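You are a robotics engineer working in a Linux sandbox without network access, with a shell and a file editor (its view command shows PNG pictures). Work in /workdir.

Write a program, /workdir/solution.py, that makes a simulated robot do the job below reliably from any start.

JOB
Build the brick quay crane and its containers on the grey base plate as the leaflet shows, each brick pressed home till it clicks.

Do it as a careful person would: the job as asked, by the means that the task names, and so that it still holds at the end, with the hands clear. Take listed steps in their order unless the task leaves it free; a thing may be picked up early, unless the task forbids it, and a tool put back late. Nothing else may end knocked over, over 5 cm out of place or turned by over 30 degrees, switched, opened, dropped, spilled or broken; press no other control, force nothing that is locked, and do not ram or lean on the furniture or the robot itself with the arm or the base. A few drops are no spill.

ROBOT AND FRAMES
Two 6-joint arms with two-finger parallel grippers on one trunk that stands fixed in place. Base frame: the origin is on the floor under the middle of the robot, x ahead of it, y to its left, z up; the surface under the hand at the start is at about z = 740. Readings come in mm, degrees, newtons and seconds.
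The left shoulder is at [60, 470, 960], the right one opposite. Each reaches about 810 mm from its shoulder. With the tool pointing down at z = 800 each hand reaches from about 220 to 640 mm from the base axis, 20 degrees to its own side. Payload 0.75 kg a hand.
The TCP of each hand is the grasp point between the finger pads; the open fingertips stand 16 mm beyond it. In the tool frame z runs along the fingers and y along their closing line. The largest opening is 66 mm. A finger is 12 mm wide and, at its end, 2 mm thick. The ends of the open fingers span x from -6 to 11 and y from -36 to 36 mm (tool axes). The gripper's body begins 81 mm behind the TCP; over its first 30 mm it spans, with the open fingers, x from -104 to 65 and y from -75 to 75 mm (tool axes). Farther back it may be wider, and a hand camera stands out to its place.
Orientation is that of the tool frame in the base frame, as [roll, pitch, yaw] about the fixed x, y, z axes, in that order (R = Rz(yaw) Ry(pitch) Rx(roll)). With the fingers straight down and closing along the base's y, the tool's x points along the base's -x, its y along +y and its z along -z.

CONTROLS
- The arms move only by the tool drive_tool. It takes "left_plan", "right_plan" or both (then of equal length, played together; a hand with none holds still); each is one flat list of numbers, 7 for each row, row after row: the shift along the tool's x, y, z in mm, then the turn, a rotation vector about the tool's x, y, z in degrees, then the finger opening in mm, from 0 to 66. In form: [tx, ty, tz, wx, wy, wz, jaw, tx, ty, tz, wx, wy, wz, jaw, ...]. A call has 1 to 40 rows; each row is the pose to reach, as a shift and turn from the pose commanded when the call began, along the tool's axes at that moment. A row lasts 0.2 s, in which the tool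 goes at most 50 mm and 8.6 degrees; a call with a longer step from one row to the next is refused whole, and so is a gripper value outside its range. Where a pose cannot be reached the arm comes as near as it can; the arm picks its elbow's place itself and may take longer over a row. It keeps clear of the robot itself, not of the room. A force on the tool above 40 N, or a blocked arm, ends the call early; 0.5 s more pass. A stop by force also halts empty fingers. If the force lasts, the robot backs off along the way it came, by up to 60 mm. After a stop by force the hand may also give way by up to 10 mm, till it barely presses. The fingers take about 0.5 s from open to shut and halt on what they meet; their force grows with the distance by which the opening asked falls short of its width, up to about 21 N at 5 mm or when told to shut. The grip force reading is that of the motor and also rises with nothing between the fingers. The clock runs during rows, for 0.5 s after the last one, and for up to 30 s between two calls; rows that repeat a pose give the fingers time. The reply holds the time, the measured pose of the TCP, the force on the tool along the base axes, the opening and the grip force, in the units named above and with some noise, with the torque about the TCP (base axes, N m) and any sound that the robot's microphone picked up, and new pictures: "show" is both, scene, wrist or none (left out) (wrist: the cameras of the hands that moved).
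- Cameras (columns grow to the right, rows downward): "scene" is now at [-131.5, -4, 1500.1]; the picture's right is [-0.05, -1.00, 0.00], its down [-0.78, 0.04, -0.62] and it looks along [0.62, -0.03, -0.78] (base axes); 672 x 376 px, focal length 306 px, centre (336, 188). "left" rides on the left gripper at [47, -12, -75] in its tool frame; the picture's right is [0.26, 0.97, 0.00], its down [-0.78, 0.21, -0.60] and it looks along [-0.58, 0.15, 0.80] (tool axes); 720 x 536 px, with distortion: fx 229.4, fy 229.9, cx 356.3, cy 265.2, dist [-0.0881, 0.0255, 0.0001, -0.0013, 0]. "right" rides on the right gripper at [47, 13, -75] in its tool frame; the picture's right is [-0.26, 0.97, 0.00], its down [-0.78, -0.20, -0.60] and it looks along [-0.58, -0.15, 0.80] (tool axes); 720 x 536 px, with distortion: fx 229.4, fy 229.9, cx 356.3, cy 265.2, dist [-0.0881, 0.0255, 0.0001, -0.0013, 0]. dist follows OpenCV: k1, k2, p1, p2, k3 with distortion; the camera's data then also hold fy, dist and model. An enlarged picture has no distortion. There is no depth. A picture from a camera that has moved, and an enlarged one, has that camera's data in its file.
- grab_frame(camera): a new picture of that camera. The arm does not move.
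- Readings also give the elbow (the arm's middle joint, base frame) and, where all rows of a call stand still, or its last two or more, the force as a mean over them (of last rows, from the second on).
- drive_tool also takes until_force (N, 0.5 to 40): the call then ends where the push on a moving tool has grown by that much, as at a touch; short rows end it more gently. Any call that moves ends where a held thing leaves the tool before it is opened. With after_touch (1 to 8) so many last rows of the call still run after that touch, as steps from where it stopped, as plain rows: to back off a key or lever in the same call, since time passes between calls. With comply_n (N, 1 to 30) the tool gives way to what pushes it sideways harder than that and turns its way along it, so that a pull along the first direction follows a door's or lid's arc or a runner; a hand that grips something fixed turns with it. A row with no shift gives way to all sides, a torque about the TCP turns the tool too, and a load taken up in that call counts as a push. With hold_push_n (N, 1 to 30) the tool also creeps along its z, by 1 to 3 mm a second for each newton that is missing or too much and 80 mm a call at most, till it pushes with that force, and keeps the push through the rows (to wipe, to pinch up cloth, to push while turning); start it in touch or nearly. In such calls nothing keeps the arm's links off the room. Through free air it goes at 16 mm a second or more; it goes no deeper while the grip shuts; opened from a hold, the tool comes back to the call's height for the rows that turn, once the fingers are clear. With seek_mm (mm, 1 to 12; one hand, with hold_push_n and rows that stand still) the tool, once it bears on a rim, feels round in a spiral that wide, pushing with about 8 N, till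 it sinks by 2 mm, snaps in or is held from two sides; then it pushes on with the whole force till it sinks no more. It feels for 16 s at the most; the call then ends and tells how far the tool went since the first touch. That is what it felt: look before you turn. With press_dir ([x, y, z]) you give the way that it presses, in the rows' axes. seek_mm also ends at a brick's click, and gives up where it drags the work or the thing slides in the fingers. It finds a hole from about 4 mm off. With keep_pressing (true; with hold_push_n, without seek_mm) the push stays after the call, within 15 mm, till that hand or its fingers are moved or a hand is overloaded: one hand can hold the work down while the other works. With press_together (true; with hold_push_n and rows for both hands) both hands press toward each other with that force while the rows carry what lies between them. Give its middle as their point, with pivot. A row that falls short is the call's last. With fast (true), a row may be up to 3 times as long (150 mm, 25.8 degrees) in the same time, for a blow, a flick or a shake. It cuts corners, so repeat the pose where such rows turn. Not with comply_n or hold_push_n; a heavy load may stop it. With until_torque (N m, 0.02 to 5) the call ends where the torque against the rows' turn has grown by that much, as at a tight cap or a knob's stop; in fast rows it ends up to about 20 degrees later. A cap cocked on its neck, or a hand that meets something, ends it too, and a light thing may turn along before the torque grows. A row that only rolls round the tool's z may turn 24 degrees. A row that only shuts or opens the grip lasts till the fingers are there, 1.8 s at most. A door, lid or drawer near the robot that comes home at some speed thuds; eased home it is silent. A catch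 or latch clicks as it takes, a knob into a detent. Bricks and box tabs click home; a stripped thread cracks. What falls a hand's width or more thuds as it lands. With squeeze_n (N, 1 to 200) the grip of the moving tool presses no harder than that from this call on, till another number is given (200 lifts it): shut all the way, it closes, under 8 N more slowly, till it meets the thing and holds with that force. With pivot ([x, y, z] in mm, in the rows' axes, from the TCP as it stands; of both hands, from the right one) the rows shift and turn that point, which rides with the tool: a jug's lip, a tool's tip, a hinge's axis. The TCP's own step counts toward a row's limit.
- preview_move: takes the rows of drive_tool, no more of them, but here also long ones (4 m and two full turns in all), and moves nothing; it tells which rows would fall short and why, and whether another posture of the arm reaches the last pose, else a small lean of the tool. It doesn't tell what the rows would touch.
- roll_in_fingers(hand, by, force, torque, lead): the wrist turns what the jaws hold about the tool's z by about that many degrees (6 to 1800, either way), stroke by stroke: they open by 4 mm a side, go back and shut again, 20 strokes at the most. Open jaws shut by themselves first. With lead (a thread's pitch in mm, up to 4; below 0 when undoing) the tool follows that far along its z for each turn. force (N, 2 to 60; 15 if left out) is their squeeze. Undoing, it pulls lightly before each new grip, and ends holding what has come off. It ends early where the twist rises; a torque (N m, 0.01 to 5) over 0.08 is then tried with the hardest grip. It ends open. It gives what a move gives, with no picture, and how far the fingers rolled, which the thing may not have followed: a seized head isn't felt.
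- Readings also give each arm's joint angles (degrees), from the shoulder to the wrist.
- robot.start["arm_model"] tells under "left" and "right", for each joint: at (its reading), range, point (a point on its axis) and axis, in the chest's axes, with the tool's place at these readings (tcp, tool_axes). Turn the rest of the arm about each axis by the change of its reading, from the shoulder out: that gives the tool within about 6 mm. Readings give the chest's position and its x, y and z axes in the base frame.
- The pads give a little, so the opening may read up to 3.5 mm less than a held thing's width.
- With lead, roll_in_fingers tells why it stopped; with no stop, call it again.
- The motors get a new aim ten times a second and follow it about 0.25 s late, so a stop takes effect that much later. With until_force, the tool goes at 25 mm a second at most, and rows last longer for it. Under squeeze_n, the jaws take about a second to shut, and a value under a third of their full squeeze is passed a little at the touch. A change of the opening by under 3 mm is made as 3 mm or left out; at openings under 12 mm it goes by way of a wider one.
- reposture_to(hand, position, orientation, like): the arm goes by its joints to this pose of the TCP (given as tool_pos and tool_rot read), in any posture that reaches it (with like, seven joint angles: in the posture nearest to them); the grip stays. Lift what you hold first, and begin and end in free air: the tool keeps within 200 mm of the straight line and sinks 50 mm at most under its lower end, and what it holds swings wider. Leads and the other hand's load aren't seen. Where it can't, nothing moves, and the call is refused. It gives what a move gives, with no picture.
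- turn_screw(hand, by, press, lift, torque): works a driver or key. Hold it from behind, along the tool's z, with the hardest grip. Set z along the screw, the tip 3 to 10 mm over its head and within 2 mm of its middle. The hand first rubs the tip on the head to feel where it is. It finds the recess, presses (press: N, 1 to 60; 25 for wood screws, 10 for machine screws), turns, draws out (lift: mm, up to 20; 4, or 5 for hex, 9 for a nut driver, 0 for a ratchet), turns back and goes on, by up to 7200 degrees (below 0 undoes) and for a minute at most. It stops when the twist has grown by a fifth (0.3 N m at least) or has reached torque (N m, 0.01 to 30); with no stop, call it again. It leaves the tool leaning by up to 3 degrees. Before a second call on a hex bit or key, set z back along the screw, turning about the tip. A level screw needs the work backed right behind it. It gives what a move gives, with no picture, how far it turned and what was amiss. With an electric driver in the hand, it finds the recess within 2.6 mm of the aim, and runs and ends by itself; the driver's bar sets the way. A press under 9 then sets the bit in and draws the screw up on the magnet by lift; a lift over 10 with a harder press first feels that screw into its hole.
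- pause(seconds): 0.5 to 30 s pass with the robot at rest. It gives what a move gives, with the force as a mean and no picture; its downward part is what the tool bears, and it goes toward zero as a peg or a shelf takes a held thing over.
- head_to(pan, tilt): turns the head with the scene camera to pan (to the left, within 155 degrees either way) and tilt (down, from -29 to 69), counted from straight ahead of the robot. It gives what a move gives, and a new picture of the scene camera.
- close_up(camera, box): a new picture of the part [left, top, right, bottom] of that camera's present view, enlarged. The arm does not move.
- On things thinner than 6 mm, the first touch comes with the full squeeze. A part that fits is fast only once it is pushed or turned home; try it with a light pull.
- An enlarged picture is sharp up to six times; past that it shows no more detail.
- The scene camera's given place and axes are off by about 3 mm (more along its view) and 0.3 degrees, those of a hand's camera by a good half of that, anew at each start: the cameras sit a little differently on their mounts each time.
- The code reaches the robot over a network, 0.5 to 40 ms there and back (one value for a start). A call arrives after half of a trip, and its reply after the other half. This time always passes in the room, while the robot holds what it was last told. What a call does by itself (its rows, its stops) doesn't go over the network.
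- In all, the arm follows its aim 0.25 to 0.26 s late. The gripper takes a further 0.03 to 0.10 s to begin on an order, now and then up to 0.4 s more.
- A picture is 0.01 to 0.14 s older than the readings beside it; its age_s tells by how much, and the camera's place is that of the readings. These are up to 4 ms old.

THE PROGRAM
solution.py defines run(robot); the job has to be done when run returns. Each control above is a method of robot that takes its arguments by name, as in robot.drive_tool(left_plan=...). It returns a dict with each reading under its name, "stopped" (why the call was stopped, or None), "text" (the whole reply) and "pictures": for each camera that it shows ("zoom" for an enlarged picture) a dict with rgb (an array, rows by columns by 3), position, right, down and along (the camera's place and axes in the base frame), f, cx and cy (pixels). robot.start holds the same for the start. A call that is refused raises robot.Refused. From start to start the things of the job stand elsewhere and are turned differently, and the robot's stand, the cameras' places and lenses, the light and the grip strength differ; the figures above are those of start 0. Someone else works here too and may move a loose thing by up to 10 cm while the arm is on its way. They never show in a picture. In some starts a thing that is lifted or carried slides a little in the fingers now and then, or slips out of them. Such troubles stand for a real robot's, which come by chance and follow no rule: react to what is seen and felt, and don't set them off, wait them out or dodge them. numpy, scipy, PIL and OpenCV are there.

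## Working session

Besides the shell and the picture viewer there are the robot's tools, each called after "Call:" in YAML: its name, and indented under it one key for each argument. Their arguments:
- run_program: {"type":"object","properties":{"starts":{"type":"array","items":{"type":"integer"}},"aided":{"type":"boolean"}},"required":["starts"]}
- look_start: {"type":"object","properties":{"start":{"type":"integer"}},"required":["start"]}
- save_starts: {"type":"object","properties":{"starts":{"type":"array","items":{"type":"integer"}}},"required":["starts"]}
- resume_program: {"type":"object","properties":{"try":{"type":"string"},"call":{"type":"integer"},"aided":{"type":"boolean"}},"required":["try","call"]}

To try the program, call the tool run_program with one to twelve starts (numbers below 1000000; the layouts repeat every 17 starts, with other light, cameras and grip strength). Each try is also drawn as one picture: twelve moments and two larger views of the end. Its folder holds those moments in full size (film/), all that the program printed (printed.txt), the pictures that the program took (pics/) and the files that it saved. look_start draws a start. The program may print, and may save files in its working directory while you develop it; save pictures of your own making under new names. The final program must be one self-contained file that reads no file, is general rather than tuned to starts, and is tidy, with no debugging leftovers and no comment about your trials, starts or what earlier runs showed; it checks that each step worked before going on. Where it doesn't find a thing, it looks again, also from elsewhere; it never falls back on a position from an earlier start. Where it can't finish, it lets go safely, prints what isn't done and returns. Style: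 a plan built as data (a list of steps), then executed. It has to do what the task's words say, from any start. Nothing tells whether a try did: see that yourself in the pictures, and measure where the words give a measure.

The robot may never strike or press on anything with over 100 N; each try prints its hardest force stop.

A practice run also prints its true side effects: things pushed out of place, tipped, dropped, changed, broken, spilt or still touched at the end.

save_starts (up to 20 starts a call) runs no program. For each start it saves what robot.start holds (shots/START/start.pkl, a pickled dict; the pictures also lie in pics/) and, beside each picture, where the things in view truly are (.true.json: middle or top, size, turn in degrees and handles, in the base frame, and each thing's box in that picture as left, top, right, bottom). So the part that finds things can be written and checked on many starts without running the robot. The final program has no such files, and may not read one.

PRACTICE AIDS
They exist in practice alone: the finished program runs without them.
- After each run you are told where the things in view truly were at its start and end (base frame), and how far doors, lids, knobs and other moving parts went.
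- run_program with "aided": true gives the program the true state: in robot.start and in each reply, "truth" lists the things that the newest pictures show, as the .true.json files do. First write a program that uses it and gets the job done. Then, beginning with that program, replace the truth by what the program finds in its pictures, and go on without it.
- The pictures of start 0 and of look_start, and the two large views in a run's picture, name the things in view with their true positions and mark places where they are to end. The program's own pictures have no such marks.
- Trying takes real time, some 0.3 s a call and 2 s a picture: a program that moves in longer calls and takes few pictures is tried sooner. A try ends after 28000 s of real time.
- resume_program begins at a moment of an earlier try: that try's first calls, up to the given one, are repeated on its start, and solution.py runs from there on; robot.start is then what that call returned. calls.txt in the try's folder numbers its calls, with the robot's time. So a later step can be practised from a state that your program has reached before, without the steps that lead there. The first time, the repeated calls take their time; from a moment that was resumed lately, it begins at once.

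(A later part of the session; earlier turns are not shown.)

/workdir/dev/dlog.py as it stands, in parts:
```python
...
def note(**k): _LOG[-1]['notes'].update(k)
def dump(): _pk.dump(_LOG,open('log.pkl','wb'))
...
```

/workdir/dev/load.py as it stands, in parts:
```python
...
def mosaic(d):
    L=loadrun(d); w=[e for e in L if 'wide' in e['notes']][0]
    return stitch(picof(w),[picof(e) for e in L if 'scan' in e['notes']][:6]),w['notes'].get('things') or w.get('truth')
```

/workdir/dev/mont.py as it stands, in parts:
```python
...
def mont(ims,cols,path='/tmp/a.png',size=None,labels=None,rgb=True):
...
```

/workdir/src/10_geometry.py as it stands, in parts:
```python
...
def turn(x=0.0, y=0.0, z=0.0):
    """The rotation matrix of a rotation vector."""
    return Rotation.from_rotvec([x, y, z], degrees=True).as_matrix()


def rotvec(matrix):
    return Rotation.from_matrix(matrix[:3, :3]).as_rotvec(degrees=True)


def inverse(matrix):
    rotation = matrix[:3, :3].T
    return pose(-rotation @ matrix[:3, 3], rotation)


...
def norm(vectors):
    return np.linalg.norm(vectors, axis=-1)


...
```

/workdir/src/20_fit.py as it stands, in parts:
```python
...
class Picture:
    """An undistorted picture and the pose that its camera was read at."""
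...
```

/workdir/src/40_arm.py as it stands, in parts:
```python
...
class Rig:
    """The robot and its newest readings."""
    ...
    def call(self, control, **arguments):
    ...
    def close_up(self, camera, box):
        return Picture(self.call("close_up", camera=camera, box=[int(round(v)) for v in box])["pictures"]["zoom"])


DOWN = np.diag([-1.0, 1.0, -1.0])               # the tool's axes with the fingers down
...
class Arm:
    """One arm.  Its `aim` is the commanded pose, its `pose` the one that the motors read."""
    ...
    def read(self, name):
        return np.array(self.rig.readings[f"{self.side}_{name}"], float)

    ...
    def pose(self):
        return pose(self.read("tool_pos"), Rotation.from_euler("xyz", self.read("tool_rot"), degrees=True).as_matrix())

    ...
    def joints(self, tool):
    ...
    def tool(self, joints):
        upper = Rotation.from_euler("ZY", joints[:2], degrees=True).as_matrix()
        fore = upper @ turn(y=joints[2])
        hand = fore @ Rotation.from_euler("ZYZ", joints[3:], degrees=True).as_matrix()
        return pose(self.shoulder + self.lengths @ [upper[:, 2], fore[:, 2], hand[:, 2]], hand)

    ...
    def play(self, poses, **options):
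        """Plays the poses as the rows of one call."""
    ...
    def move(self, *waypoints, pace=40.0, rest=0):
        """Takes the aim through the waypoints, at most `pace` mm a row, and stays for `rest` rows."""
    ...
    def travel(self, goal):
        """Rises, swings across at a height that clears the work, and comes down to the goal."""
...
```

```bash
cd /workdir && cat dev/load.py dev/dlog.py dev/xcommon.py dev/mk.sh dev/mont.py dev/jl.py dev/t8.py
```

```text
import glob,sys,pickle,time,json,os
sys.path.insert(0,'/workdir/dev')
from mont import mont
for _f in sorted(glob.glob('/workdir/src/*.py')): exec(compile(open(_f).read(),_f,'exec'))
np.set_printoptions(precision=2,suppress=True,linewidth=200)
MR=pose([46.62,11.65,-76.15],turn(-25.64,-33.38,100.82))
def draw(pic,items,scale=2,screens=(),crop=None,gain=1):
    im=cv2.resize(np.clip(pic.rgb*float(gain),0,255).astype(np.uint8),None,fx=scale,fy=scale,interpolation=cv2.INTER_CUBIC); allp=[]
    for it in items:
        sh,T=it[:2]; e=visible_edges(pic,sh,T,it[2] if len(it)>2 else screens)
        px=(pic.project(apply(T,e[:,:3]))+.5)*scale-.5; allp.append(px)
        for p in px: cv2.circle(im,(int(round(p[0])),int(round(p[1]))),1 if scale>=2 else 0,(255,0,255),-1)
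    if crop:
        a=np.vstack(allp); c=(a.min(0)+a.max(0))/2 if len(a) else np.array([100,100]); h=int(max(np.ptp(a,axis=0))*crop) if len(a) else 100
        im=cv2.getRectSubPix(im,(h,h),(float(int(c[0])),float(int(c[1]))))
    return im
def six(T): return np.r_[T[:3,3],rotvec(T)]
def loadrun(d):
    d=glob.glob('/workdir/runs/'+d)[0]
    L=pickle.load(open(d+'/log.pkl','rb'))
    files=sorted(glob.glob(d+'/pics/*.png'),key=lambda f:int(os.path.basename(f).split('_')[0]))
    files=[f for f in files if not os.path.basename(f).startswith('000_')]
    k=0
    for i,e in enumerate(L):
        e['i']=i+1
        for c,p in e['pictures'].items():
            if k<len(files): e['file']=files[k]
            e['cam']=p; k+=1
    if k!=len(files): print('picture count differs',k,len(files))
    return L
def picof(e): return Picture(dict(e['cam'],rgb=cv2.imread(e['file'])[:,:,::-1]))
NAMES={'grey base plate':'base plate','red two-by-four brick':'red 2x4','blue two-by-four brick':'blue 2x4','green two-by-four brick':'green 2x4','white two-by-three brick':'white 2x3','black two-by-two brick':'black 2x2','yellow two-by-two brick':'yellow 2x2','blue two-by-two brick':'blue 2x2','red two-by-two brick':'red 2x2','clear blue two-by-two brick':'clear 2x2','yellow two-by-ten building plate':'yellow beam','black round brick':'black bollard','blue two-by-two sloped brick':'blue slope'}
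def truepose(t): return pose([*t['centre'][:2],t['foot_top_z'][0]],turn(z=t['yaw']))
NAMES.update({'white two-by-two building plate':'white roof','orange round brick':'orange lamp'})
def mosaic(d):
    L=loadrun(d); w=[e for e in L if 'wide' in e['notes']][0]
    return stitch(picof(w),[picof(e) for e in L if 'scan' in e['notes']][:6]),w['notes'].get('things') or w.get('truth')

# ---- dev logging
import pickle as _pk, time as _time
np.set_printoptions(precision=2,suppress=True,linewidth=220)
_LOG=[]
_call0=Rig.call
def _call(self,control,**a):
    r=_call0(self,control,**a)
    e={k:v for k,v in r.items() if k not in('pictures','text')}
    e['extra']=[l for l in r['text'].split('\n') if not l.startswith(('left_','right_','chest','head pan','t:','left joints','right joints','truth','stops so far')) and 'times;' not in l]
    if e['extra']: print('   >>',len(_LOG)+1,e['extra'])
    e['pictures']={c:{k:v for k,v in p.items() if k!='rgb'} for c,p in r.get('pictures',{}).items()}
    e['control']=control; e['args']=a; e['notes']={}
    _LOG.append(e); self.last=r
    return r
Rig.call=_call
def note(**k): _LOG[-1]['notes'].update(k)
def dump(): _pk.dump(_LOG,open('log.pkl','wb'))
def six(T): return np.r_[T[:3,3],rotvec(T)]
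NAMES={'grey base plate':'base plate','red two-by-four brick':'red 2x4','blue two-by-four brick':'blue 2x4','green two-by-four brick':'green 2x4','white two-by-three brick':'white 2x3','black two-by-two brick':'black 2x2','yellow two-by-two brick':'yellow 2x2','blue two-by-two brick':'blue 2x2','red two-by-two brick':'red 2x2','clear blue two-by-two brick':'clear 2x2','yellow two-by-ten building plate':'yellow beam','black round brick':'black bollard','blue two-by-two sloped brick':'blue slope'}
def truepose(t): return pose([*t['centre'][:2],t['foot_top_z'][0]],turn(z=t['yaw']))
WIDE=[120,0,600,357]
def find(p,sh,W,scr,reach=50,slack=(20,20,20,4,4,10)):
    G=inverse(p.pose)@W
    c=search_shape(p,sh,[G@pose([0,0,dz],turn(z=a)) for a in (-4,0,4) for dz in (-4,0,4)],reach,scr)
    f=max([fit_shape(p,sh,k.pose,scr,slack=slack) for k in c],key=lambda f:f.score)
    return p.pose@f.pose,f.score
def up(T,d): return pose([0,0,d])@T
def xpick(rig,arm,name,W,want,zg=21):
    sym=range(0,360,90 if KINDS[name].length==KINDS[name].width else 180)
    g=pose([2.7,0,zg],DOWN)
    opts=[W@pose(rotation=turn(z=a)) for a in sym]
    opts=[o for o in opts if arm.reaches(o@g)]
    W=min(opts,key=lambda o:abs(arm.joints(o@g)[5]-want))
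    arm.jaw=56; arm.travel(up(W@g,60))
    for h in (25,0):
        p=rig.close_up(arm.side,WIDE); W,s=find(p,shape_of(name),W,[(finger_shape(56),inverse(p.pose)@arm.pose)]); note(what='pick',name=name,W=W,tool=arm.pose,gap=arm.gap)
        lag=inverse(arm.pose)@arm.aim
        arm.move(up(W@g,h)@lag,pace=8,rest=1)
    arm.set_jaw(0); held=inverse(arm.pose)@W
    print('picked',name,'gap',arm.gap,six(inverse(held)@pose(rotation=DOWN)))
    arm.move(up(arm.aim,70),pace=15)
    return held
#!/bin/bash
# dev/mk.sh extra files... -> solution.py
cd /workdir; cat src/*.py "$@" > solution.py; python3 -m py_compile solution.py && echo ok
import cv2,numpy as np
def mont(ims,cols,path='/tmp/a.png',size=None,labels=None,rgb=True):
    size=size or (ims[0].shape[1],ims[0].shape[0])
    out=[]
    for i,m in enumerate(ims):
        if m.ndim==2: m=np.dstack([m]*3)
        m=cv2.resize(np.ascontiguousarray(m[:,:,::-1] if rgb else m),size,interpolation=cv2.INTER_AREA if size[0]<m.shape[1] else cv2.INTER_CUBIC)
        if labels: cv2.putText(m,str(labels[i]),(4,16),0,0.5,(0,0,0),3); cv2.putText(m,str(labels[i]),(4,16),0,0.5,(0,255,255),1)
        out.append(m)
    while len(out)%cols: out.append(out[0]*0)
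    cv2.imwrite(path,np.vstack([np.hstack(out[i:i+cols]) for i in range(0,len(out),cols)]))
exec(open('/workdir/dev/load.py').read())
class FakeRobot:
    def __init__(s,n): s.start=pickle.load(open('/workdir/shots/%d/start.pkl'%n,'rb'))
def replay(d,n,side='right'):
    """per drive call: aim, pose, joints cmd, joints read, wrench"""
    L=loadrun(d); rig=Rig(FakeRobot(n)); arm=Arm(rig,side); out=[]
    for e in L:
        if e['control']=='drive_tool' and side+'_plan' in e['args']:
            r=np.array(e['args'][side+'_plan']).reshape(-1,7); rig.readings=e
            rows=[arm.aim@pose(x[:3],turn(*x[3:6])) for x in r]
            arm.aim=rows[-1] if not e['stopped'] else arm.pose
            out.append(dict(i=e['i'],aim=arm.aim,pose=arm.pose,qc=arm.joints(arm.aim),q=arm.joints(arm.pose),qr=np.array(e[side+'_joint angles']),F=np.r_[arm.read('wrist_force'),arm.read('wrist_torque')],stopped=e['stopped'],rows=rows,t=e['t'],notes=e['notes']))
    return arm,out
def jac(arm,q):
    T=arm.tool(q); J=[]
    for d in np.eye(6)*0.01:
        U=arm.tool(q+d); J.append(np.r_[(U[:3,3]-T[:3,3])/1000,np.radians(rotvec(U@inverse(T)))]/np.radians(0.01))
    return np.array(J).T
exec(open('/workdir/dev/load.py').read())
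C={}; ims=[]
for n in (0,1,3,5,6,7,8,9,11):
    p,T=mosaic('011_start%d'%n)
    g=np.sqrt(sum((cv2.Sobel(cv2.GaussianBlur(p.tone,(0,0),1.0),-1,*o)**2).sum(2) for o in ((1,0),(0,1))))/8/p.level
    calm=cv2.erode((g<0.022).astype(np.uint8),np.ones((5,5)))
    k,lab,st,_=cv2.connectedComponentsWithStats(calm,connectivity=4); m=lab==1+st[1:,4].argmax()
    lg=np.log(cv2.GaussianBlur(p.rgb.astype(np.float32),(0,0),1.2)+10)
    mm=m[::8,::8].astype(np.float32); ref=cv2.GaussianBlur(lg[::8,::8]*mm[...,None],(0,0),9)/(cv2.GaussianBlur(mm,(0,0),9)[...,None]+1e-9); ref=cv2.resize(ref,tuple(p.size))
    rel=lg-ref; D=[]
    for t in T:
        if t['name'] not in NAMES: continue
        name=NAMES[t['name']]; sh=shape_of(name); G=inverse(p.pose)@truepose(t)
        f=max([fit_shape(p,sh,c.pose,widths=(2,1.2,1),slack=(20,20,.3,.3,.3,10)) for c in search_shape(p,sh,[G],24,keep=2)],key=lambda f:f.score)
        mask=np.zeros(p.size[::-1],np.uint8); cv2.fillConvexPoly(mask,cv2.convexHull(p.project(apply(f.pose,sh.hulls[0])).round().astype(np.int32)),1)
        r=rel[cv2.erode(mask,np.ones((3,3)))>0]; x=np.c_[r[:,1],r[:,0]-r[:,1],r[:,2]-r[:,1]]
        C.setdefault(KINDS[name].colour,[]).append(np.r_[np.median(x,0),x.std(0),f.score]); D.append((p.pose@f.pose)[:3,3]-truepose(t)[:3,3])
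    print(n,'table',np.median(p.rgb[m],0),'err',np.mean(D,0),np.std(D,0))
    im=p.rgb.copy(); im[m]=im[m]*.5+np.array([0,100,0]); ims.append(im)
for c,v in C.items(): v=np.array(v); print('%-7s'%c,'mean',v.mean(0),'min',v.min(0)[[0,1,2,6]],'max',v.max(0)[:3])
mont([ims[i] for i in (0,3,4,6,7,8)],2,size=(981,366))
```

View /workdir/start0/pics/000_scene.png

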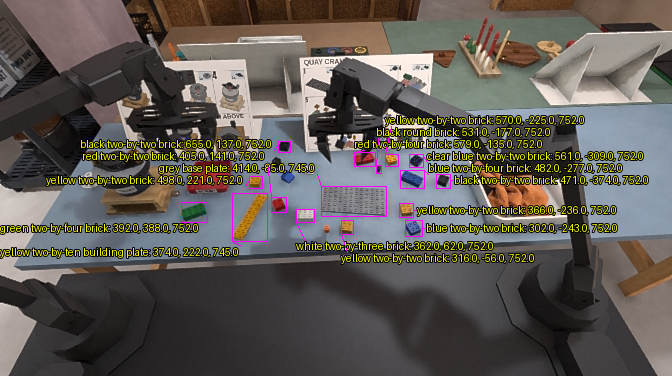

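```bash
cd /workdir && cat > /tmp/v.py <<'E'
exec(open('/workdir/dev/load.py').read())
ims=[mosaic('011_start%d'%n)[0].rgb for n in (0,11)]
mont(ims,1)
E
python3 /tmp/v.py; cat dev/e6.py dev/e7.py dev/e8.py; ls runs runs/010_start0 runs/010_start0/pics | head -80
```

```text
def run(robot):
    rig=Rig(robot); arm=Arm(rig,'right')
    T=robot.start['truth']; rng=np.random.default_rng(1)
    try:
        P=truepose([t for t in T if 'base' in t['name']][0])
        if (P[:3,0]@(P[:3,3]-arm.shoulder))<0: P=P@pose(rotation=turn(z=180))
        B=sorted([t for t in T if 'two-by-two' in t['name'] and 'slop' not in t['name'] or 'by-four' in t['name']],key=lambda t:norm(t['centre']-arm.shoulder))
        built=()
        for t,(c,r),offs in zip(B,[(0,0),(0,4),(4,2)],[(1.5,1.0,.5,0),(1.0,0.5,0,0),(0,0,0)]):
            name=NAMES[t['name']]; step=Step(0,name,c,r,0); S=pose(seat_of(step),turn(z=180))
            if not arm.reaches(P@S@pose([0,0,21],DOWN)): S=pose(seat_of(step))
            held=xpick(rig,arm,name,truepose(t),arm.joints(P@S@pose([0,0,21],DOWN))[5])
            def look(tag,search=False):
                nonlocal held,P
                tool=arm.pose; F=arm.read('wrist_force'); Tq=arm.read('wrist_torque')
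                p=rig.close_up('right',WIDE); C=inverse(p.pose); fs=(finger_shape(31),C@tool)
                if search: W,s1=find(p,shape_of(name),tool@held,[fs],20)
                else: f=fit_shape(p,shape_of(name),C@tool@held,[fs]); W,s1=p.pose@f.pose,f.score
                held=inverse(tool)@W; scr=[fs,(shape_of(name),C@W)]
                if search: P,s2=find(p,shape_of('base plate',built),P,scr,30)
                else: f=fit_shape(p,shape_of('base plate',built),C@P,scr); P,s2=p.pose@f.pose,f.score
                rel=six(inverse(P@S)@W); note(what='place',name=name,W=W,P=P,built=[tuple(b) for b in built],tool=tool,S=S,tag=tag)
                print('%-8s rel'%tag,rel,'held',six(inverse(held)@pose(rotation=DOWN)),'P',P[:3,3],'F',F,'%.2f %.2f'%(s1,s2))
                return rel
            arm.travel(up(P@S@inverse(held),45)); look('hover',True)
            lag=inverse(arm.pose)@arm.aim
            done=False
            for off in offs:
                a=rng.uniform(0,6.28); o=np.array([off*np.cos(a),off*np.sin(a)]); print('offset',o,'reach',norm(arm.wrist(arm.pose)[:2]))
                for k in range(4):
                    goal=P@S@pose([*o,7.5 if k else 10])@inverse(held)@lag
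                    q=arm.joints(up(goal,35))+[0.6,0,0,1.5,0,2]
                    arm.move(arm.tool(q),pace=15); arm.move(goal,pace=7,rest=1)
                    lag=inverse(arm.pose)@arm.aim; rel=look('desc')
                    if k and norm(rel[:2]-o)<0.3: break
                base=arm.aim; d=0
                for st in [2,2,2,3,4,6,8,8,8,8,8]:
                    d+=st
                    try: r=arm.move(pose(-d*P[:3,2])@base,pace=2,rest=2)
                    except Trouble as e: print(e); look('stop'); break
                    rel=look('d=%d'%d)
                    if 'click' in r['text']: print(r['text'][-300:],[k for k in r if 'left' not in k and 'right' not in k]); done=True; break
                if done: break
                arm.move(up(base,35),pace=10); look('back')
            arm.move(up(arm.pose,3),pace=8); arm.set_jaw(45); arm.move(up(arm.aim,70),pace=10)
            if done: built+=(step,)
            else: break
    finally: dump()
def run(robot):
    rig=Rig(robot); arms={s:Arm(rig,s) for s in ('left','right')}
    try:
        park={s:pose([330,sg*470,1090],DOWN) for s,sg in (('left',1),('right',-1))}
        for s in arms: arms[s].travel(park[s])
        r=rig.call('head_to',pan=-5,tilt=52); wide=Picture(r['pictures']['scene']); note(wide=1,things=r.get('truth'))
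        tile=wide.size*wide.f/1300
        for i,j in product((-1,0,1),(-.5,.5)):
            c=wide.centre+0.97*tile*(i,j); rig.close_up('scene',[*(c-tile/2),*(c+tile/2)]); note(scan=1)
        arm=arms['right']
        for reach,z,az in ((330,850,30),(450,850,45),(530,850,55),(580,850,60)):
            G=pose(arm.shoulder*(1,1,0)+turn(z=az)@[reach,0,z],turn(z=90)@DOWN); arm.travel(G); q=arm.joints(G)
            for sg in ([1,1,1,1,1,1],[-1,-1,-1,-1,-1,-1],[1,1,1,1,1,1],[-1,-1,2.5,2.5,-1,-1],[1,1,0,0,-3,1],[-1,-1,-2,2,0,3]):
                arm.move(arm.tool(q+np.array(sg)*[1,2,2,2,2,2]),pace=12,rest=1); note(fr=reach)
    finally: dump()
def run(robot):
    rig=Rig(robot); arm=Arm(rig,'right'); rng=np.random.default_rng(0)
    try:
        Arm(rig,'left').travel(pose([330,470,1090],DOWN))
        G=pose([380,-200,950],turn(z=60)@DOWN)
        rig.call('reposture_to',hand='right',position=G[:3,3].tolist(),orientation=Rotation.from_matrix(G[:3,:3]).as_euler('xyz',degrees=True).tolist()); arm.aim=G
        def ramp(a,b,n): return [a+(b-a)*k/n for k in range(1,n+1)]
        def go(Q): arm.play([arm.tool(q) for q in Q]); return arm.joints(arm.pose)
        E=np.eye(6); out=[]
        for reach,z,az in ((450,830,45),(570,830,55)):
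            G=pose(arm.shoulder*(1,1,0)+turn(z=az)@[reach,0,z],turn(z=90)@DOWN); arm.travel(G); q0=arm.joints(G); Ra=turn(z=-az)
            for mode in ('plain','shoulder','slowsh','roll','shdither','degauss'):
                R=[]
                for k in range(7):
                    qa=arm.joints(arm.aim); qc=q0+rng.uniform(-1,1,6)*[.3,0,.6,.6,.6,.6]
                    if mode=='plain': Q=ramp(qa,qc,3)+[qc]
                    if mode=='shoulder': Q=ramp(qa,qc-3*E[1],2)+ramp(qc-3*E[1],qc,3)
                    if mode=='slowsh': Q=ramp(qa,qc-4*E[1],4)+ramp(qc-4*E[1],qc,12)
                    if mode=='roll': Q=ramp(qa,qc,2)+[qc+a*E[5] for a in (2,0,-2,0,2,0,-2,0,1,0)]
                    if mode=='shdither': Q=ramp(qa,qc,1)+[qc-a*E[1] for a in (2.5,2.5,0,0)*3]
                    if mode=='degauss': Q=ramp(qa,qc,1)+[qc+a*s*np.array([.4,1.3,.8,.7,.7,.7]) for a in (1,.8,.6,.4,.2) for s in (1,1,-.9,-.9)]+[qc]
                    q=go(Q); qq=qc.copy(); qq[1]=q[1]
                    d=Ra@(arm.pose[:3,3]-arm.tool(qc)[:3,3]); R.append(np.r_[q-qc,d[0]-d[2]*130/reach,d[1],d[2]])
                R=np.array(R); print(reach,mode); print(R); out.append('%d %-9s mean %s sd %s'%(reach,mode,R[1:].mean(0),R[1:].std(0,ddof=1)))
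        print('.'*1200+'\n'+'\n'.join(out))
    finally: dump()
runs:
002_start0
003_start0
005_start0
006_start0
007_start0
007_start2
008_start0
009_start10
009_start2
009_start4
010_start0
010_start14
011_start0
011_start1
011_start11
011_start3
011_start5
011_start6
011_start7
011_start8
011_start9
012_start14
013_start14
013_start3

runs/010_start0:
calls.txt
film
film.png
log.pkl
pics
printed.txt
solution.py

runs/010_start0/pics:
000_left.json
000_left.png
000_right.json
000_right.png
000_scene.json
000_scene.png
002_zoom.json
002_zoom.png
005_zoom.json
005_zoom.png
011_zoom.json
011_zoom.png
014_zoom.json
014_zoom.png
018_zoom.json
018_zoom.png
021_zoom.json
021_zoom.png
025_zoom.json
025_zoom.png
027_zoom.json
027_zoom.png
029_zoom.json
029_zoom.png
031_zoom.json
031_zoom.png
034_zoom.json
034_zoom.png
036_zoom.json
036_zoom.png
038_zoom.json
038_zoom.png
045_zoom.json
045_zoom.png
047_zoom.json
047_zoom.png
053_zoom.json
053_zoom.png
057_zoom.json
057_zoom.png
061_zoom.json
061_zoom.png
064_zoom.json
064_zoom.png
```

View /tmp/a.png

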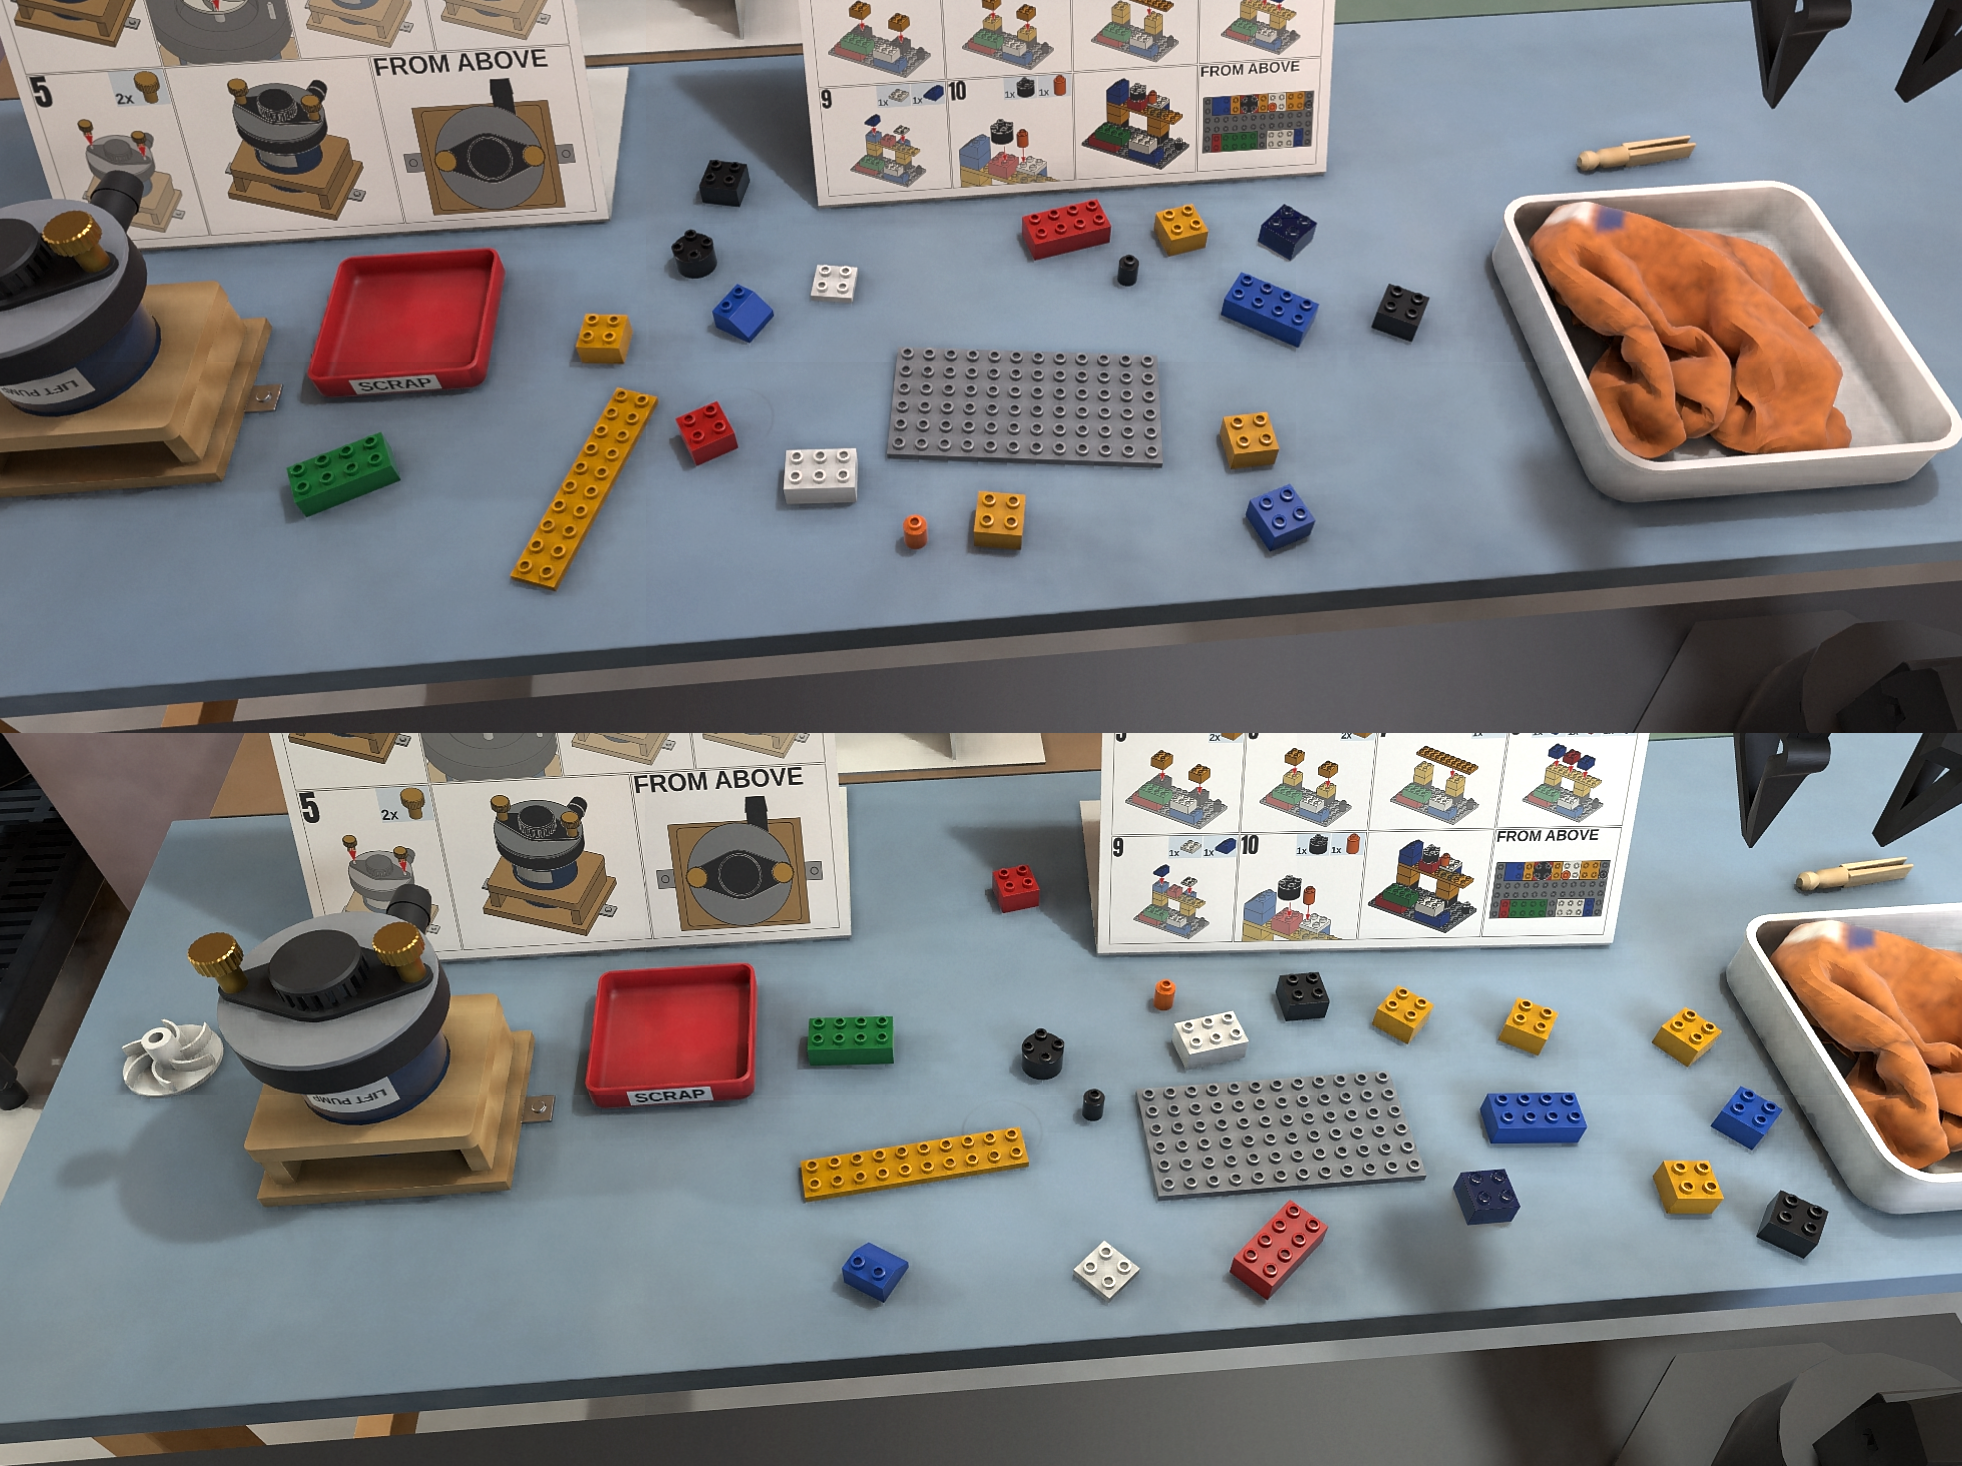

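```bash
cd /workdir && cat > dev/e9.py <<'E'
def run(robot):
    rig=Rig(robot); arms={s:Arm(rig,s) for s in ('left','right')}; rng=np.random.default_rng(0)
    try:
        park={s:pose([330,sg*470,1090],DOWN) for s,sg in (('left',1),('right',-1))}
        for s,a in arms.items():
            a.travel(park[s]); G=park[s]
            rig.call('reposture_to',hand=s,position=G[:3,3].tolist(),orientation=Rotation.from_matrix(G[:3,:3]).as_euler('xyz',degrees=True).tolist()); a.aim=G
        r=rig.call('head_to',pan=-7,tilt=52); wide=Picture(r['pictures']['scene']); note(wide=1,things=r.get('truth'))
        tile=wide.size*wide.f/1300
        for i,j in product((-1,0,1),(-.5,.5)):
            c=wide.centre+0.97*tile*(i,j); rig.close_up('scene',[*(c-tile/2),*(c+tile/2)]); note(scan=1)
        arm=arms['right']; out=[]
        def jac(q):
            T=arm.tool(q)
            return np.array([np.r_[U[:3,3]-T[:3,3],rotvec(U@inverse(T))]/.01 for U in (arm.tool(q+d) for d in np.eye(6)*.01)]).T
        def go(*Q): arm.play([arm.tool(q) for q in Q]); return arm.joints(arm.pose)
        for reach,z,az in ((400,850,35),(550,850,55)):
            G0=pose(arm.shoulder*(1,1,0)+turn(z=az)@[reach,0,z],turn(z=90)@DOWN); arm.travel(pose([0,0,30])@G0)
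            c=np.array([0,.16+reach*.0021,.3,0,0,0]); w=np.array([.13,reach*.0017,.35,.15,.2,.15])
            for k in range(4):
                G=pose(rng.uniform(-5,5,3),np.eye(3))@G0
                def coarse(G):
                    q=arm.joints(arm.pose); d=arm.joints(G)-q; qc=q+d-c+w*np.clip(d/.1,-1,1); arm.move(arm.tool(qc),pace=8)
                coarse(pose([0,0,25])@G); coarse(pose([0,0,5])@G)
                q=arm.joints(arm.pose); cmd=q-c; q=go(cmd); way=np.zeros(6); e0=None
                for it in range(14):
                    J=jac(q)[[0,1,2,5]]; e=np.r_[G[:3,3]-arm.pose[:3,3],rotvec(G@inverse(arm.pose))[2]]
                    d=np.zeros(6); d[[1,3,4,5]]=np.linalg.solve(J[:,[1,3,4,5]],e)
                    eff=d*np.r_[0,0,0,norm(J[:2,3]),norm(J[:2,4]),.6]
                    note(it=it,eff=eff,cmd=cmd.copy(),q=q,reach=reach); e0=eff[3:] if e0 is None else e0
                    print(it,'eff',eff[3:],'lag',q-cmd)
                    if np.abs(eff).max()<.25: break
                    for j in (3,4,5):
                        s=np.sign(d[j]) if abs(eff[j])>=.25 else 0
                        if s and s==way[j]: cmd[j]+=s*max(.05,.6*abs(d[j]))
                        elif s or way[j]: cmd[j]=q[j]+abs(s)*.8*d[j]+s*w[j]
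                        way[j]=s
                    q=go(cmd)
                cmd[3:]=q[3:]; E1=np.eye(6)[1]; q=go(*[cmd+E1*(d[1]+w[1])*s for s in (0,.5,.75,1)])
                J=jac(q); e=G[:3,3]-arm.pose[:3,3]; e2=turn(z=-az)@(e-J[:3,1]*e[2]/J[2,1]); note(land=e2,its=it,ez=e[2],e0=e0,last=eff[3:])
                out.append('%d its %d land %s z %.1f'%(reach,it,e2[:2],e[2]))
        print('.'*2200+'\n'+'\n'.join(out))
    finally: dump()
E
dev/mk.sh dev/dlog.py dev/e9.py
```

```text
ok
```

Call:
run_program:
  starts: [2,4,10,12,13,14,15,16]
  aided: true

```text
start 2: the program ran to its end; ended at 116 s after 121 calls; force stops 0; side effects: none; picture: runs/014_start2/film.png
truly, at the start (base frame, mm): grey base plate middle [418.0, -75.0, 745.0], turned 86.0 degrees; red two-by-four brick middle [531.0, -79.0, 752.0], turned 104.0 degrees; blue two-by-four brick middle [530.0, -309.0, 752.0], turned -93.0 degrees; black round brick middle [343.0, 62.0, 752.0], turned 38.0 degrees; black two-by-two brick middle [306.0, -8.0, 752.0], turned -138.0 degrees; black two-by-two brick middle [328.0, -186.0, 752.0], turned -174.0 degrees; green two-by-four brick middle [362.0, 368.0, 752.0], turned 14.0 degrees; white two-by-three brick middle [576.0, 95.0, 752.0], turned -155.0 degrees; yellow two-by-two brick middle [384.0, -211.0, 752.0], turned 151.0 degrees; yellow two-by-two brick middle [551.0, -190.0, 752.0], turned 169.0 degrees; yellow two-by-two brick middle [442.0, -285.0, 752.0], turned -33.0 degrees; yellow two-by-two brick middle [393.0, -378.0, 752.0], turned 51.0 degrees; yellow two-by-ten building plate middle [495.0, 184.0, 745.0], turned -94.0 degrees; blue two-by-two brick middle [585.0, -280.0, 752.0], turned 138.0 degrees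; red two-by-two brick middle [403.0, 275.0, 752.0], turned -30.0 degrees; clear blue two-by-two brick middle [473.0, -407.0, 752.0], turned 106.0 degrees
truly, at the end (base frame, mm): grey base plate middle [418.0, -75.0, 745.0], turned 86.0 degrees; red two-by-four brick middle [531.0, -79.0, 752.0], turned 104.0 degrees; blue two-by-four brick middle [530.0, -309.0, 752.0], turned -93.0 degrees; black round brick middle [343.0, 62.0, 752.0], turned 38.0 degrees; black two-by-two brick middle [306.0, -8.0, 752.0], turned -138.0 degrees; black two-by-two brick middle [328.0, -186.0, 752.0], turned -174.0 degrees; green two-by-four brick middle [362.0, 368.0, 752.0], turned 14.0 degrees; white two-by-three brick middle [576.0, 95.0, 752.0], turned -155.0 degrees; yellow two-by-two brick middle [384.0, -211.0, 752.0], turned 151.0 degrees; yellow two-by-two brick middle [551.0, -190.0, 752.0], turned 169.0 degrees; yellow two-by-two brick middle [442.0, -285.0, 752.0], turned -33.0 degrees; yellow two-by-two brick middle [393.0, -378.0, 752.0], turned 51.0 degrees; yellow two-by-ten building plate middle [495.0, 184.0, 745.0], turned -94.0 degrees; red two-by-two brick middle [403.0, 275.0, 752.0], turned -30.0 degrees; clear blue two-by-two brick middle [473.0, -407.0, 752.0], turned 106.0 degrees; blue two-by-two sloped brick middle [430.0, 173.0, 752.0], turned -59.0 degrees
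3 -0.02]
........................................................................................................................................................................................................................................................................................................................................................................................................................................................................................................................................................................................................................................................................................................................................................................................................................................................................................................................................................................................................................................................................................................................................................................................................................................................................................................................................................................................................................................................................................................................................................................................................................................................................................................................................................................................................................................................................................................................................................................................................................................................................................................................................................................................................................................................................................
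400 its 3 land [-0.06  0.18] z -1.8
400 its 5 land [0.03 0.05] z -1.3
400 its 13 land [-0.44  0.41] z -0.4
400 its 7 land [-0.67 -0.13] z -1.4
550 its 13 land [-0.4   0.71] z -1.3
550 its 13 land [-1.36 -0.38] z -1.9
550 its 13 land [-1.16  0.75] z -1.3
550 its 4 land [-1.34 -0.08] z -2.6

start 4: the program ran to its end; ended at 102 s after 101 calls; force stops 0; side effects: none; picture: runs/014_start4/film.png
truly, at the start (base frame, mm): grey base plate middle [511.0, -122.0, 745.0], turned -58.0 degrees; red two-by-four brick middle [577.0, -286.0, 752.0], turned 88.0 degrees; blue two-by-four brick middle [343.0, -72.0, 752.0], turned -68.0 degrees; black round brick middle [627.0, 137.0, 752.0], turned -139.0 degrees; black two-by-two brick middle [345.0, -199.0, 752.0], turned -66.0 degrees; black two-by-two brick middle [312.0, -256.0, 752.0], turned 10.0 degrees; green two-by-four brick middle [330.0, 170.0, 752.0], turned -68.0 degrees; white two-by-three brick middle [341.0, 86.0, 752.0], turned 1.0 degrees; yellow two-by-two brick middle [576.0, 23.0, 752.0], turned -9.0 degrees; yellow two-by-two brick middle [455.0, -282.0, 752.0], turned 95.0 degrees; yellow two-by-two brick middle [276.0, -70.0, 752.0], turned -144.0 degrees; yellow two-by-two brick middle [564.0, -436.0, 752.0], turned -26.0 degrees; yellow two-by-ten building plate middle [441.0, 158.0, 745.0], turned -114.0 degrees; blue two-by-two brick middle [307.0, -353.0, 752.0], turned -145.0 degrees; red two-by-two brick middle [528.0, 99.0, 752.0], turned 175.0 degrees; clear blue two-by-two brick middle [456.0, -382.0, 752.0], turned 112.0 degrees
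truly, at the end (base frame, mm): grey base plate middle [511.0, -122.0, 745.0], turned -58.0 degrees; red two-by-four brick middle [577.0, -286.0, 752.0], turned 88.0 degrees; blue two-by-four brick middle [343.0, -72.0, 752.0], turned -68.0 degrees; black round brick middle [627.0, 137.0, 752.0], turned -139.0 degrees; black two-by-two brick middle [345.0, -199.0, 752.0], turned -66.0 degrees; black two-by-two brick middle [312.0, -256.0, 752.0], turned 10.0 degrees; green two-by-four brick middle [330.0, 170.0, 752.0], turned -68.0 degrees; white two-by-three brick middle [341.0, 86.0, 752.0], turned 1.0 degrees; yellow two-by-two brick middle [576.0, 23.0, 752.0], turned -9.0 degrees; yellow two-by-two brick middle [455.0, -282.0, 752.0], turned 95.0 degrees; yellow two-by-two brick middle [276.0, -70.0, 752.0], turned -144.0 degrees; yellow two-by-ten building plate middle [441.0, 158.0, 745.0], turned -114.0 degrees; blue two-by-two brick middle [307.0, -353.0, 752.0], turned -145.0 degrees; red two-by-two brick middle [528.0, 99.0, 752.0], turned 175.0 degrees; clear blue two-by-two brick middle [456.0, -382.0, 752.0], turned 112.0 degrees; blue two-by-two sloped brick middle [499.0, 19.0, 752.0], turned -96.0 degrees
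9  0.32  0.02]
........................................................................................................................................................................................................................................................................................................................................................................................................................................................................................................................................................................................................................................................................................................................................................................................................................................................................................................................................................................................................................................................................................................................................................................................................................................................................................................................................................................................................................................................................................................................................................................................................................................................................................................................................................................................................................................................................................................................................................................................................................................................................................................................................................................................................................................................................................
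400 its 3 land [-1.14  0.32] z -2.4
400 its 13 land [-0.76  0.32] z 1.5
400 its 5 land [1.05 0.1 ] z -0.4
400 its 13 land [-0.29 -0.2 ] z 0.1
550 its 13 land [ 0.14 -0.05] z -0.7
550 its 3 land [-0.02  0.23] z -1.6
550 its 2 land [-0.32  0.62] z 2.1
550 its 1 land [0.14 0.02] z -0.5

start 10: the program ran to its end; ended at 97 s after 97 calls; force stops 0; side effects: none; picture: runs/014_start10/film.png
truly, at the start (base frame, mm): grey base plate middle [453.0, -17.0, 745.0], turned 95.0 degrees; red two-by-four brick middle [601.0, 45.0, 752.0], turned 59.0 degrees; blue two-by-four brick middle [417.0, -231.0, 752.0], turned -67.0 degrees; black round brick middle [713.0, 234.0, 752.0], turned 151.0 degrees; black two-by-two brick middle [341.0, 115.0, 752.0], turned 11.0 degrees; black two-by-two brick middle [546.0, -261.0, 752.0], turned -11.0 degrees; green two-by-four brick middle [385.0, 333.0, 752.0], turned 151.0 degrees; white two-by-three brick middle [555.0, 203.0, 752.0], turned 94.0 degrees; yellow two-by-two brick middle [521.0, -182.0, 752.0], turned 15.0 degrees; yellow two-by-two brick middle [550.0, -60.0, 752.0], turned -157.0 degrees; yellow two-by-two brick middle [358.0, -106.0, 752.0], turned 75.0 degrees; yellow two-by-two brick middle [336.0, -19.0, 752.0], turned 172.0 degrees; yellow two-by-ten building plate middle [488.0, 226.0, 745.0], turned -100.0 degrees; blue two-by-two brick middle [616.0, -168.0, 752.0], turned 85.0 degrees; red two-by-two brick middle [614.0, 200.0, 752.0], turned 141.0 degrees; clear blue two-by-two brick middle [612.0, -71.0, 752.0], turned -26.0 degrees
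truly, at the end (base frame, mm): grey base plate middle [453.0, -17.0, 745.0], turned 95.0 degrees; red two-by-four brick middle [601.0, 45.0, 752.0], turned 59.0 degrees; blue two-by-four brick middle [417.0, -231.0, 752.0], turned -67.0 degrees; black round brick middle [713.0, 234.0, 752.0], turned 151.0 degrees; black two-by-two brick middle [341.0, 115.0, 752.0], turned 11.0 degrees; black two-by-two brick middle [546.0, -261.0, 752.0], turned -11.0 degrees; green two-by-four brick middle [385.0, 333.0, 752.0], turned 151.0 degrees; white two-by-three brick middle [555.0, 203.0, 752.0], turned 94.0 degrees; yellow two-by-two brick middle [521.0, -182.0, 752.0], turned 15.0 degrees; yellow two-by-two brick middle [550.0, -60.0, 752.0], turned -157.0 degrees; yellow two-by-two brick middle [358.0, -106.0, 752.0], turned 75.0 degrees; yellow two-by-two brick middle [336.0, -19.0, 752.0], turned 172.0 degrees; yellow two-by-ten building plate middle [488.0, 226.0, 745.0], turned -100.0 degrees; blue two-by-two brick middle [616.0, -168.0, 752.0], turned 85.0 degrees; red two-by-two brick middle [614.0, 200.0, 752.0], turned 141.0 degrees; clear blue two-by-two brick middle [612.0, -71.0, 752.0], turned -26.0 degrees
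0.39 -0.05]
........................................................................................................................................................................................................................................................................................................................................................................................................................................................................................................................................................................................................................................................................................................................................................................................................................................................................................................................................................................................................................................................................................................................................................................................................................................................................................................................................................................................................................................................................................................................................................................................................................................................................................................................................................................................................................................................................................................................................................................................................................................................................................................................................................................................................................................................................................
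400 its 13 land [-0.98  0.09] z -0.5
400 its 1 land [0.38 0.16] z -1.9
400 its 6 land [-0.06  0.29] z -1.2
400 its 3 land [-0.46  0.56] z -1.3
550 its 3 land [-0.75 -0.1 ] z -1.0
550 its 7 land [-0.24  0.64] z -1.9
550 its 7 land [ 0.48 -0.03] z 0.5
550 its 11 land [-0.42 -0.09] z -2.9

start 12: the program ran to its end; ended at 94 s after 93 calls; force stops 0; side effects: none; picture: runs/014_start12/film.png
truly, at the start (base frame, mm): grey base plate middle [395.0, -67.0, 745.0], turned 86.0 degrees; red two-by-four brick middle [449.0, -298.0, 752.0], turned -149.0 degrees; blue two-by-four brick middle [338.0, -243.0, 752.0], turned 94.0 degrees; black round brick middle [295.0, 193.0, 752.0], turned 139.0 degrees; black two-by-two brick middle [409.0, 67.0, 752.0], turned 2.0 degrees; black two-by-two brick middle [472.0, -232.0, 752.0], turned 170.0 degrees; green two-by-four brick middle [613.0, 159.0, 752.0], turned -2.0 degrees; white two-by-three brick middle [500.0, -23.0, 752.0], turned -72.0 degrees; yellow two-by-two brick middle [539.0, 84.0, 752.0], turned 132.0 degrees; yellow two-by-two brick middle [296.0, -111.0, 752.0], turned -148.0 degrees; yellow two-by-two brick middle [354.0, -368.0, 752.0], turned 30.0 degrees; yellow two-by-two brick middle [290.0, -395.0, 752.0], turned -143.0 degrees; yellow two-by-ten building plate middle [361.0, 118.0, 745.0], turned 178.0 degrees; blue two-by-two brick middle [271.0, -211.0, 752.0], turned 168.0 degrees; red two-by-two brick middle [488.0, 163.0, 752.0], turned 146.0 degrees; clear blue two-by-two brick middle [496.0, -100.0, 752.0], turned -52.0 degrees
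truly, at the end (base frame, mm): grey base plate middle [395.0, -67.0, 745.0], turned 86.0 degrees; red two-by-four brick middle [449.0, -298.0, 752.0], turned -149.0 degrees; blue two-by-four brick middle [338.0, -243.0, 752.0], turned 94.0 degrees; black round brick middle [295.0, 193.0, 752.0], turned 139.0 degrees; black two-by-two brick middle [409.0, 67.0, 752.0], turned 2.0 degrees; black two-by-two brick middle [472.0, -232.0, 752.0], turned 170.0 degrees; green two-by-four brick middle [613.0, 159.0, 752.0], turned -2.0 degrees; white two-by-three brick middle [500.0, -23.0, 752.0], turned -72.0 degrees; yellow two-by-two brick middle [539.0, 84.0, 752.0], turned 132.0 degrees; yellow two-by-two brick middle [296.0, -111.0, 752.0], turned -148.0 degrees; yellow two-by-two brick middle [354.0, -368.0, 752.0], turned 30.0 degrees; yellow two-by-two brick middle [290.0, -395.0, 752.0], turned -143.0 degrees; yellow two-by-ten building plate middle [361.0, 118.0, 745.0], turned 178.0 degrees; blue two-by-two brick middle [271.0, -211.0, 752.0], turned 168.0 degrees; red two-by-two brick middle [488.0, 163.0, 752.0], turned 146.0 degrees; clear blue two-by-two brick middle [496.0, -100.0, 752.0], turned -52.0 degrees
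 0.23 -0.11]
........................................................................................................................................................................................................................................................................................................................................................................................................................................................................................................................................................................................................................................................................................................................................................................................................................................................................................................................................................................................................................................................................................................................................................................................................................................................................................................................................................................................................................................................................................................................................................................................................................................................................................................................................................................................................................................................................................................................................................................................................................................................................................................................................................................................................................................................................................
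400 its 6 land [0.1  0.09] z -1.3
400 its 1 land [-0.17  0.14] z -1.7
400 its 9 land [ 0.66 -0.  ] z -1.0
400 its 2 land [-0.89  0.07] z -1.0
550 its 2 land [0.04 0.17] z -0.4
550 its 11 land [-0.81 -0.06] z -1.5
550 its 2 land [-0.94 -0.02] z -0.9
550 its 13 land [-0.32 -0.44] z -1.5

start 13: the program ran to its end; ended at 116 s after 117 calls; force stops 0; side effects: none; picture: runs/014_start13/film.png
truly, at the start (base frame, mm): grey base plate middle [387.0, -90.0, 745.0], turned 86.0 degrees; red two-by-four brick middle [555.0, -24.0, 752.0], turned 75.0 degrees; blue two-by-four brick middle [413.0, -255.0, 752.0], turned -127.0 degrees; black round brick middle [486.0, -187.0, 752.0], turned 163.0 degrees; black two-by-two brick middle [388.0, 69.0, 752.0], turned -109.0 degrees; black two-by-two brick middle [316.0, -240.0, 752.0], turned -73.0 degrees; green two-by-four brick middle [334.0, 305.0, 752.0], turned -30.0 degrees; white two-by-three brick middle [491.0, 48.0, 752.0], turned 13.0 degrees; yellow two-by-two brick middle [591.0, 114.0, 752.0], turned -116.0 degrees; yellow two-by-two brick middle [515.0, -234.0, 752.0], turned -106.0 degrees; yellow two-by-two brick middle [285.0, -176.0, 752.0], turned 75.0 degrees; yellow two-by-two brick middle [391.0, -376.0, 752.0], turned -166.0 degrees; yellow two-by-ten building plate middle [485.0, 260.0, 745.0], turned 180.0 degrees; blue two-by-two brick middle [485.0, -423.0, 752.0], turned -133.0 degrees; red two-by-two brick middle [454.0, 142.0, 752.0], turned -87.0 degrees; clear blue two-by-two brick middle [512.0, -356.0, 752.0], turned 160.0 degrees
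truly, at the end (base frame, mm): grey base plate middle [387.0, -90.0, 745.0], turned 86.0 degrees; red two-by-four brick middle [555.0, -24.0, 752.0], turned 75.0 degrees; blue two-by-four brick middle [413.0, -255.0, 752.0], turned -127.0 degrees; black round brick middle [486.0, -187.0, 752.0], turned 163.0 degrees; black two-by-two brick middle [388.0, 69.0, 752.0], turned -109.0 degrees; black two-by-two brick middle [316.0, -240.0, 752.0], turned -73.0 degrees; green two-by-four brick middle [334.0, 305.0, 752.0], turned -30.0 degrees; white two-by-three brick middle [491.0, 48.0, 752.0], turned 13.0 degrees; yellow two-by-two brick middle [591.0, 114.0, 752.0], turned -116.0 degrees; yellow two-by-two brick middle [515.0, -234.0, 752.0], turned -106.0 degrees; yellow two-by-two brick middle [285.0, -176.0, 752.0], turned 75.0 degrees; yellow two-by-two brick middle [391.0, -376.0, 752.0], turned -166.0 degrees; yellow two-by-ten building plate middle [485.0, 260.0, 745.0], turned 180.0 degrees; blue two-by-two brick middle [485.0, -423.0, 752.0], turned -133.0 degrees; red two-by-two brick middle [454.0, 142.0, 752.0], turned -87.0 degrees; clear blue two-by-two brick middle [512.0, -356.0, 752.0], turned 160.0 degrees
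.1  -0.01]
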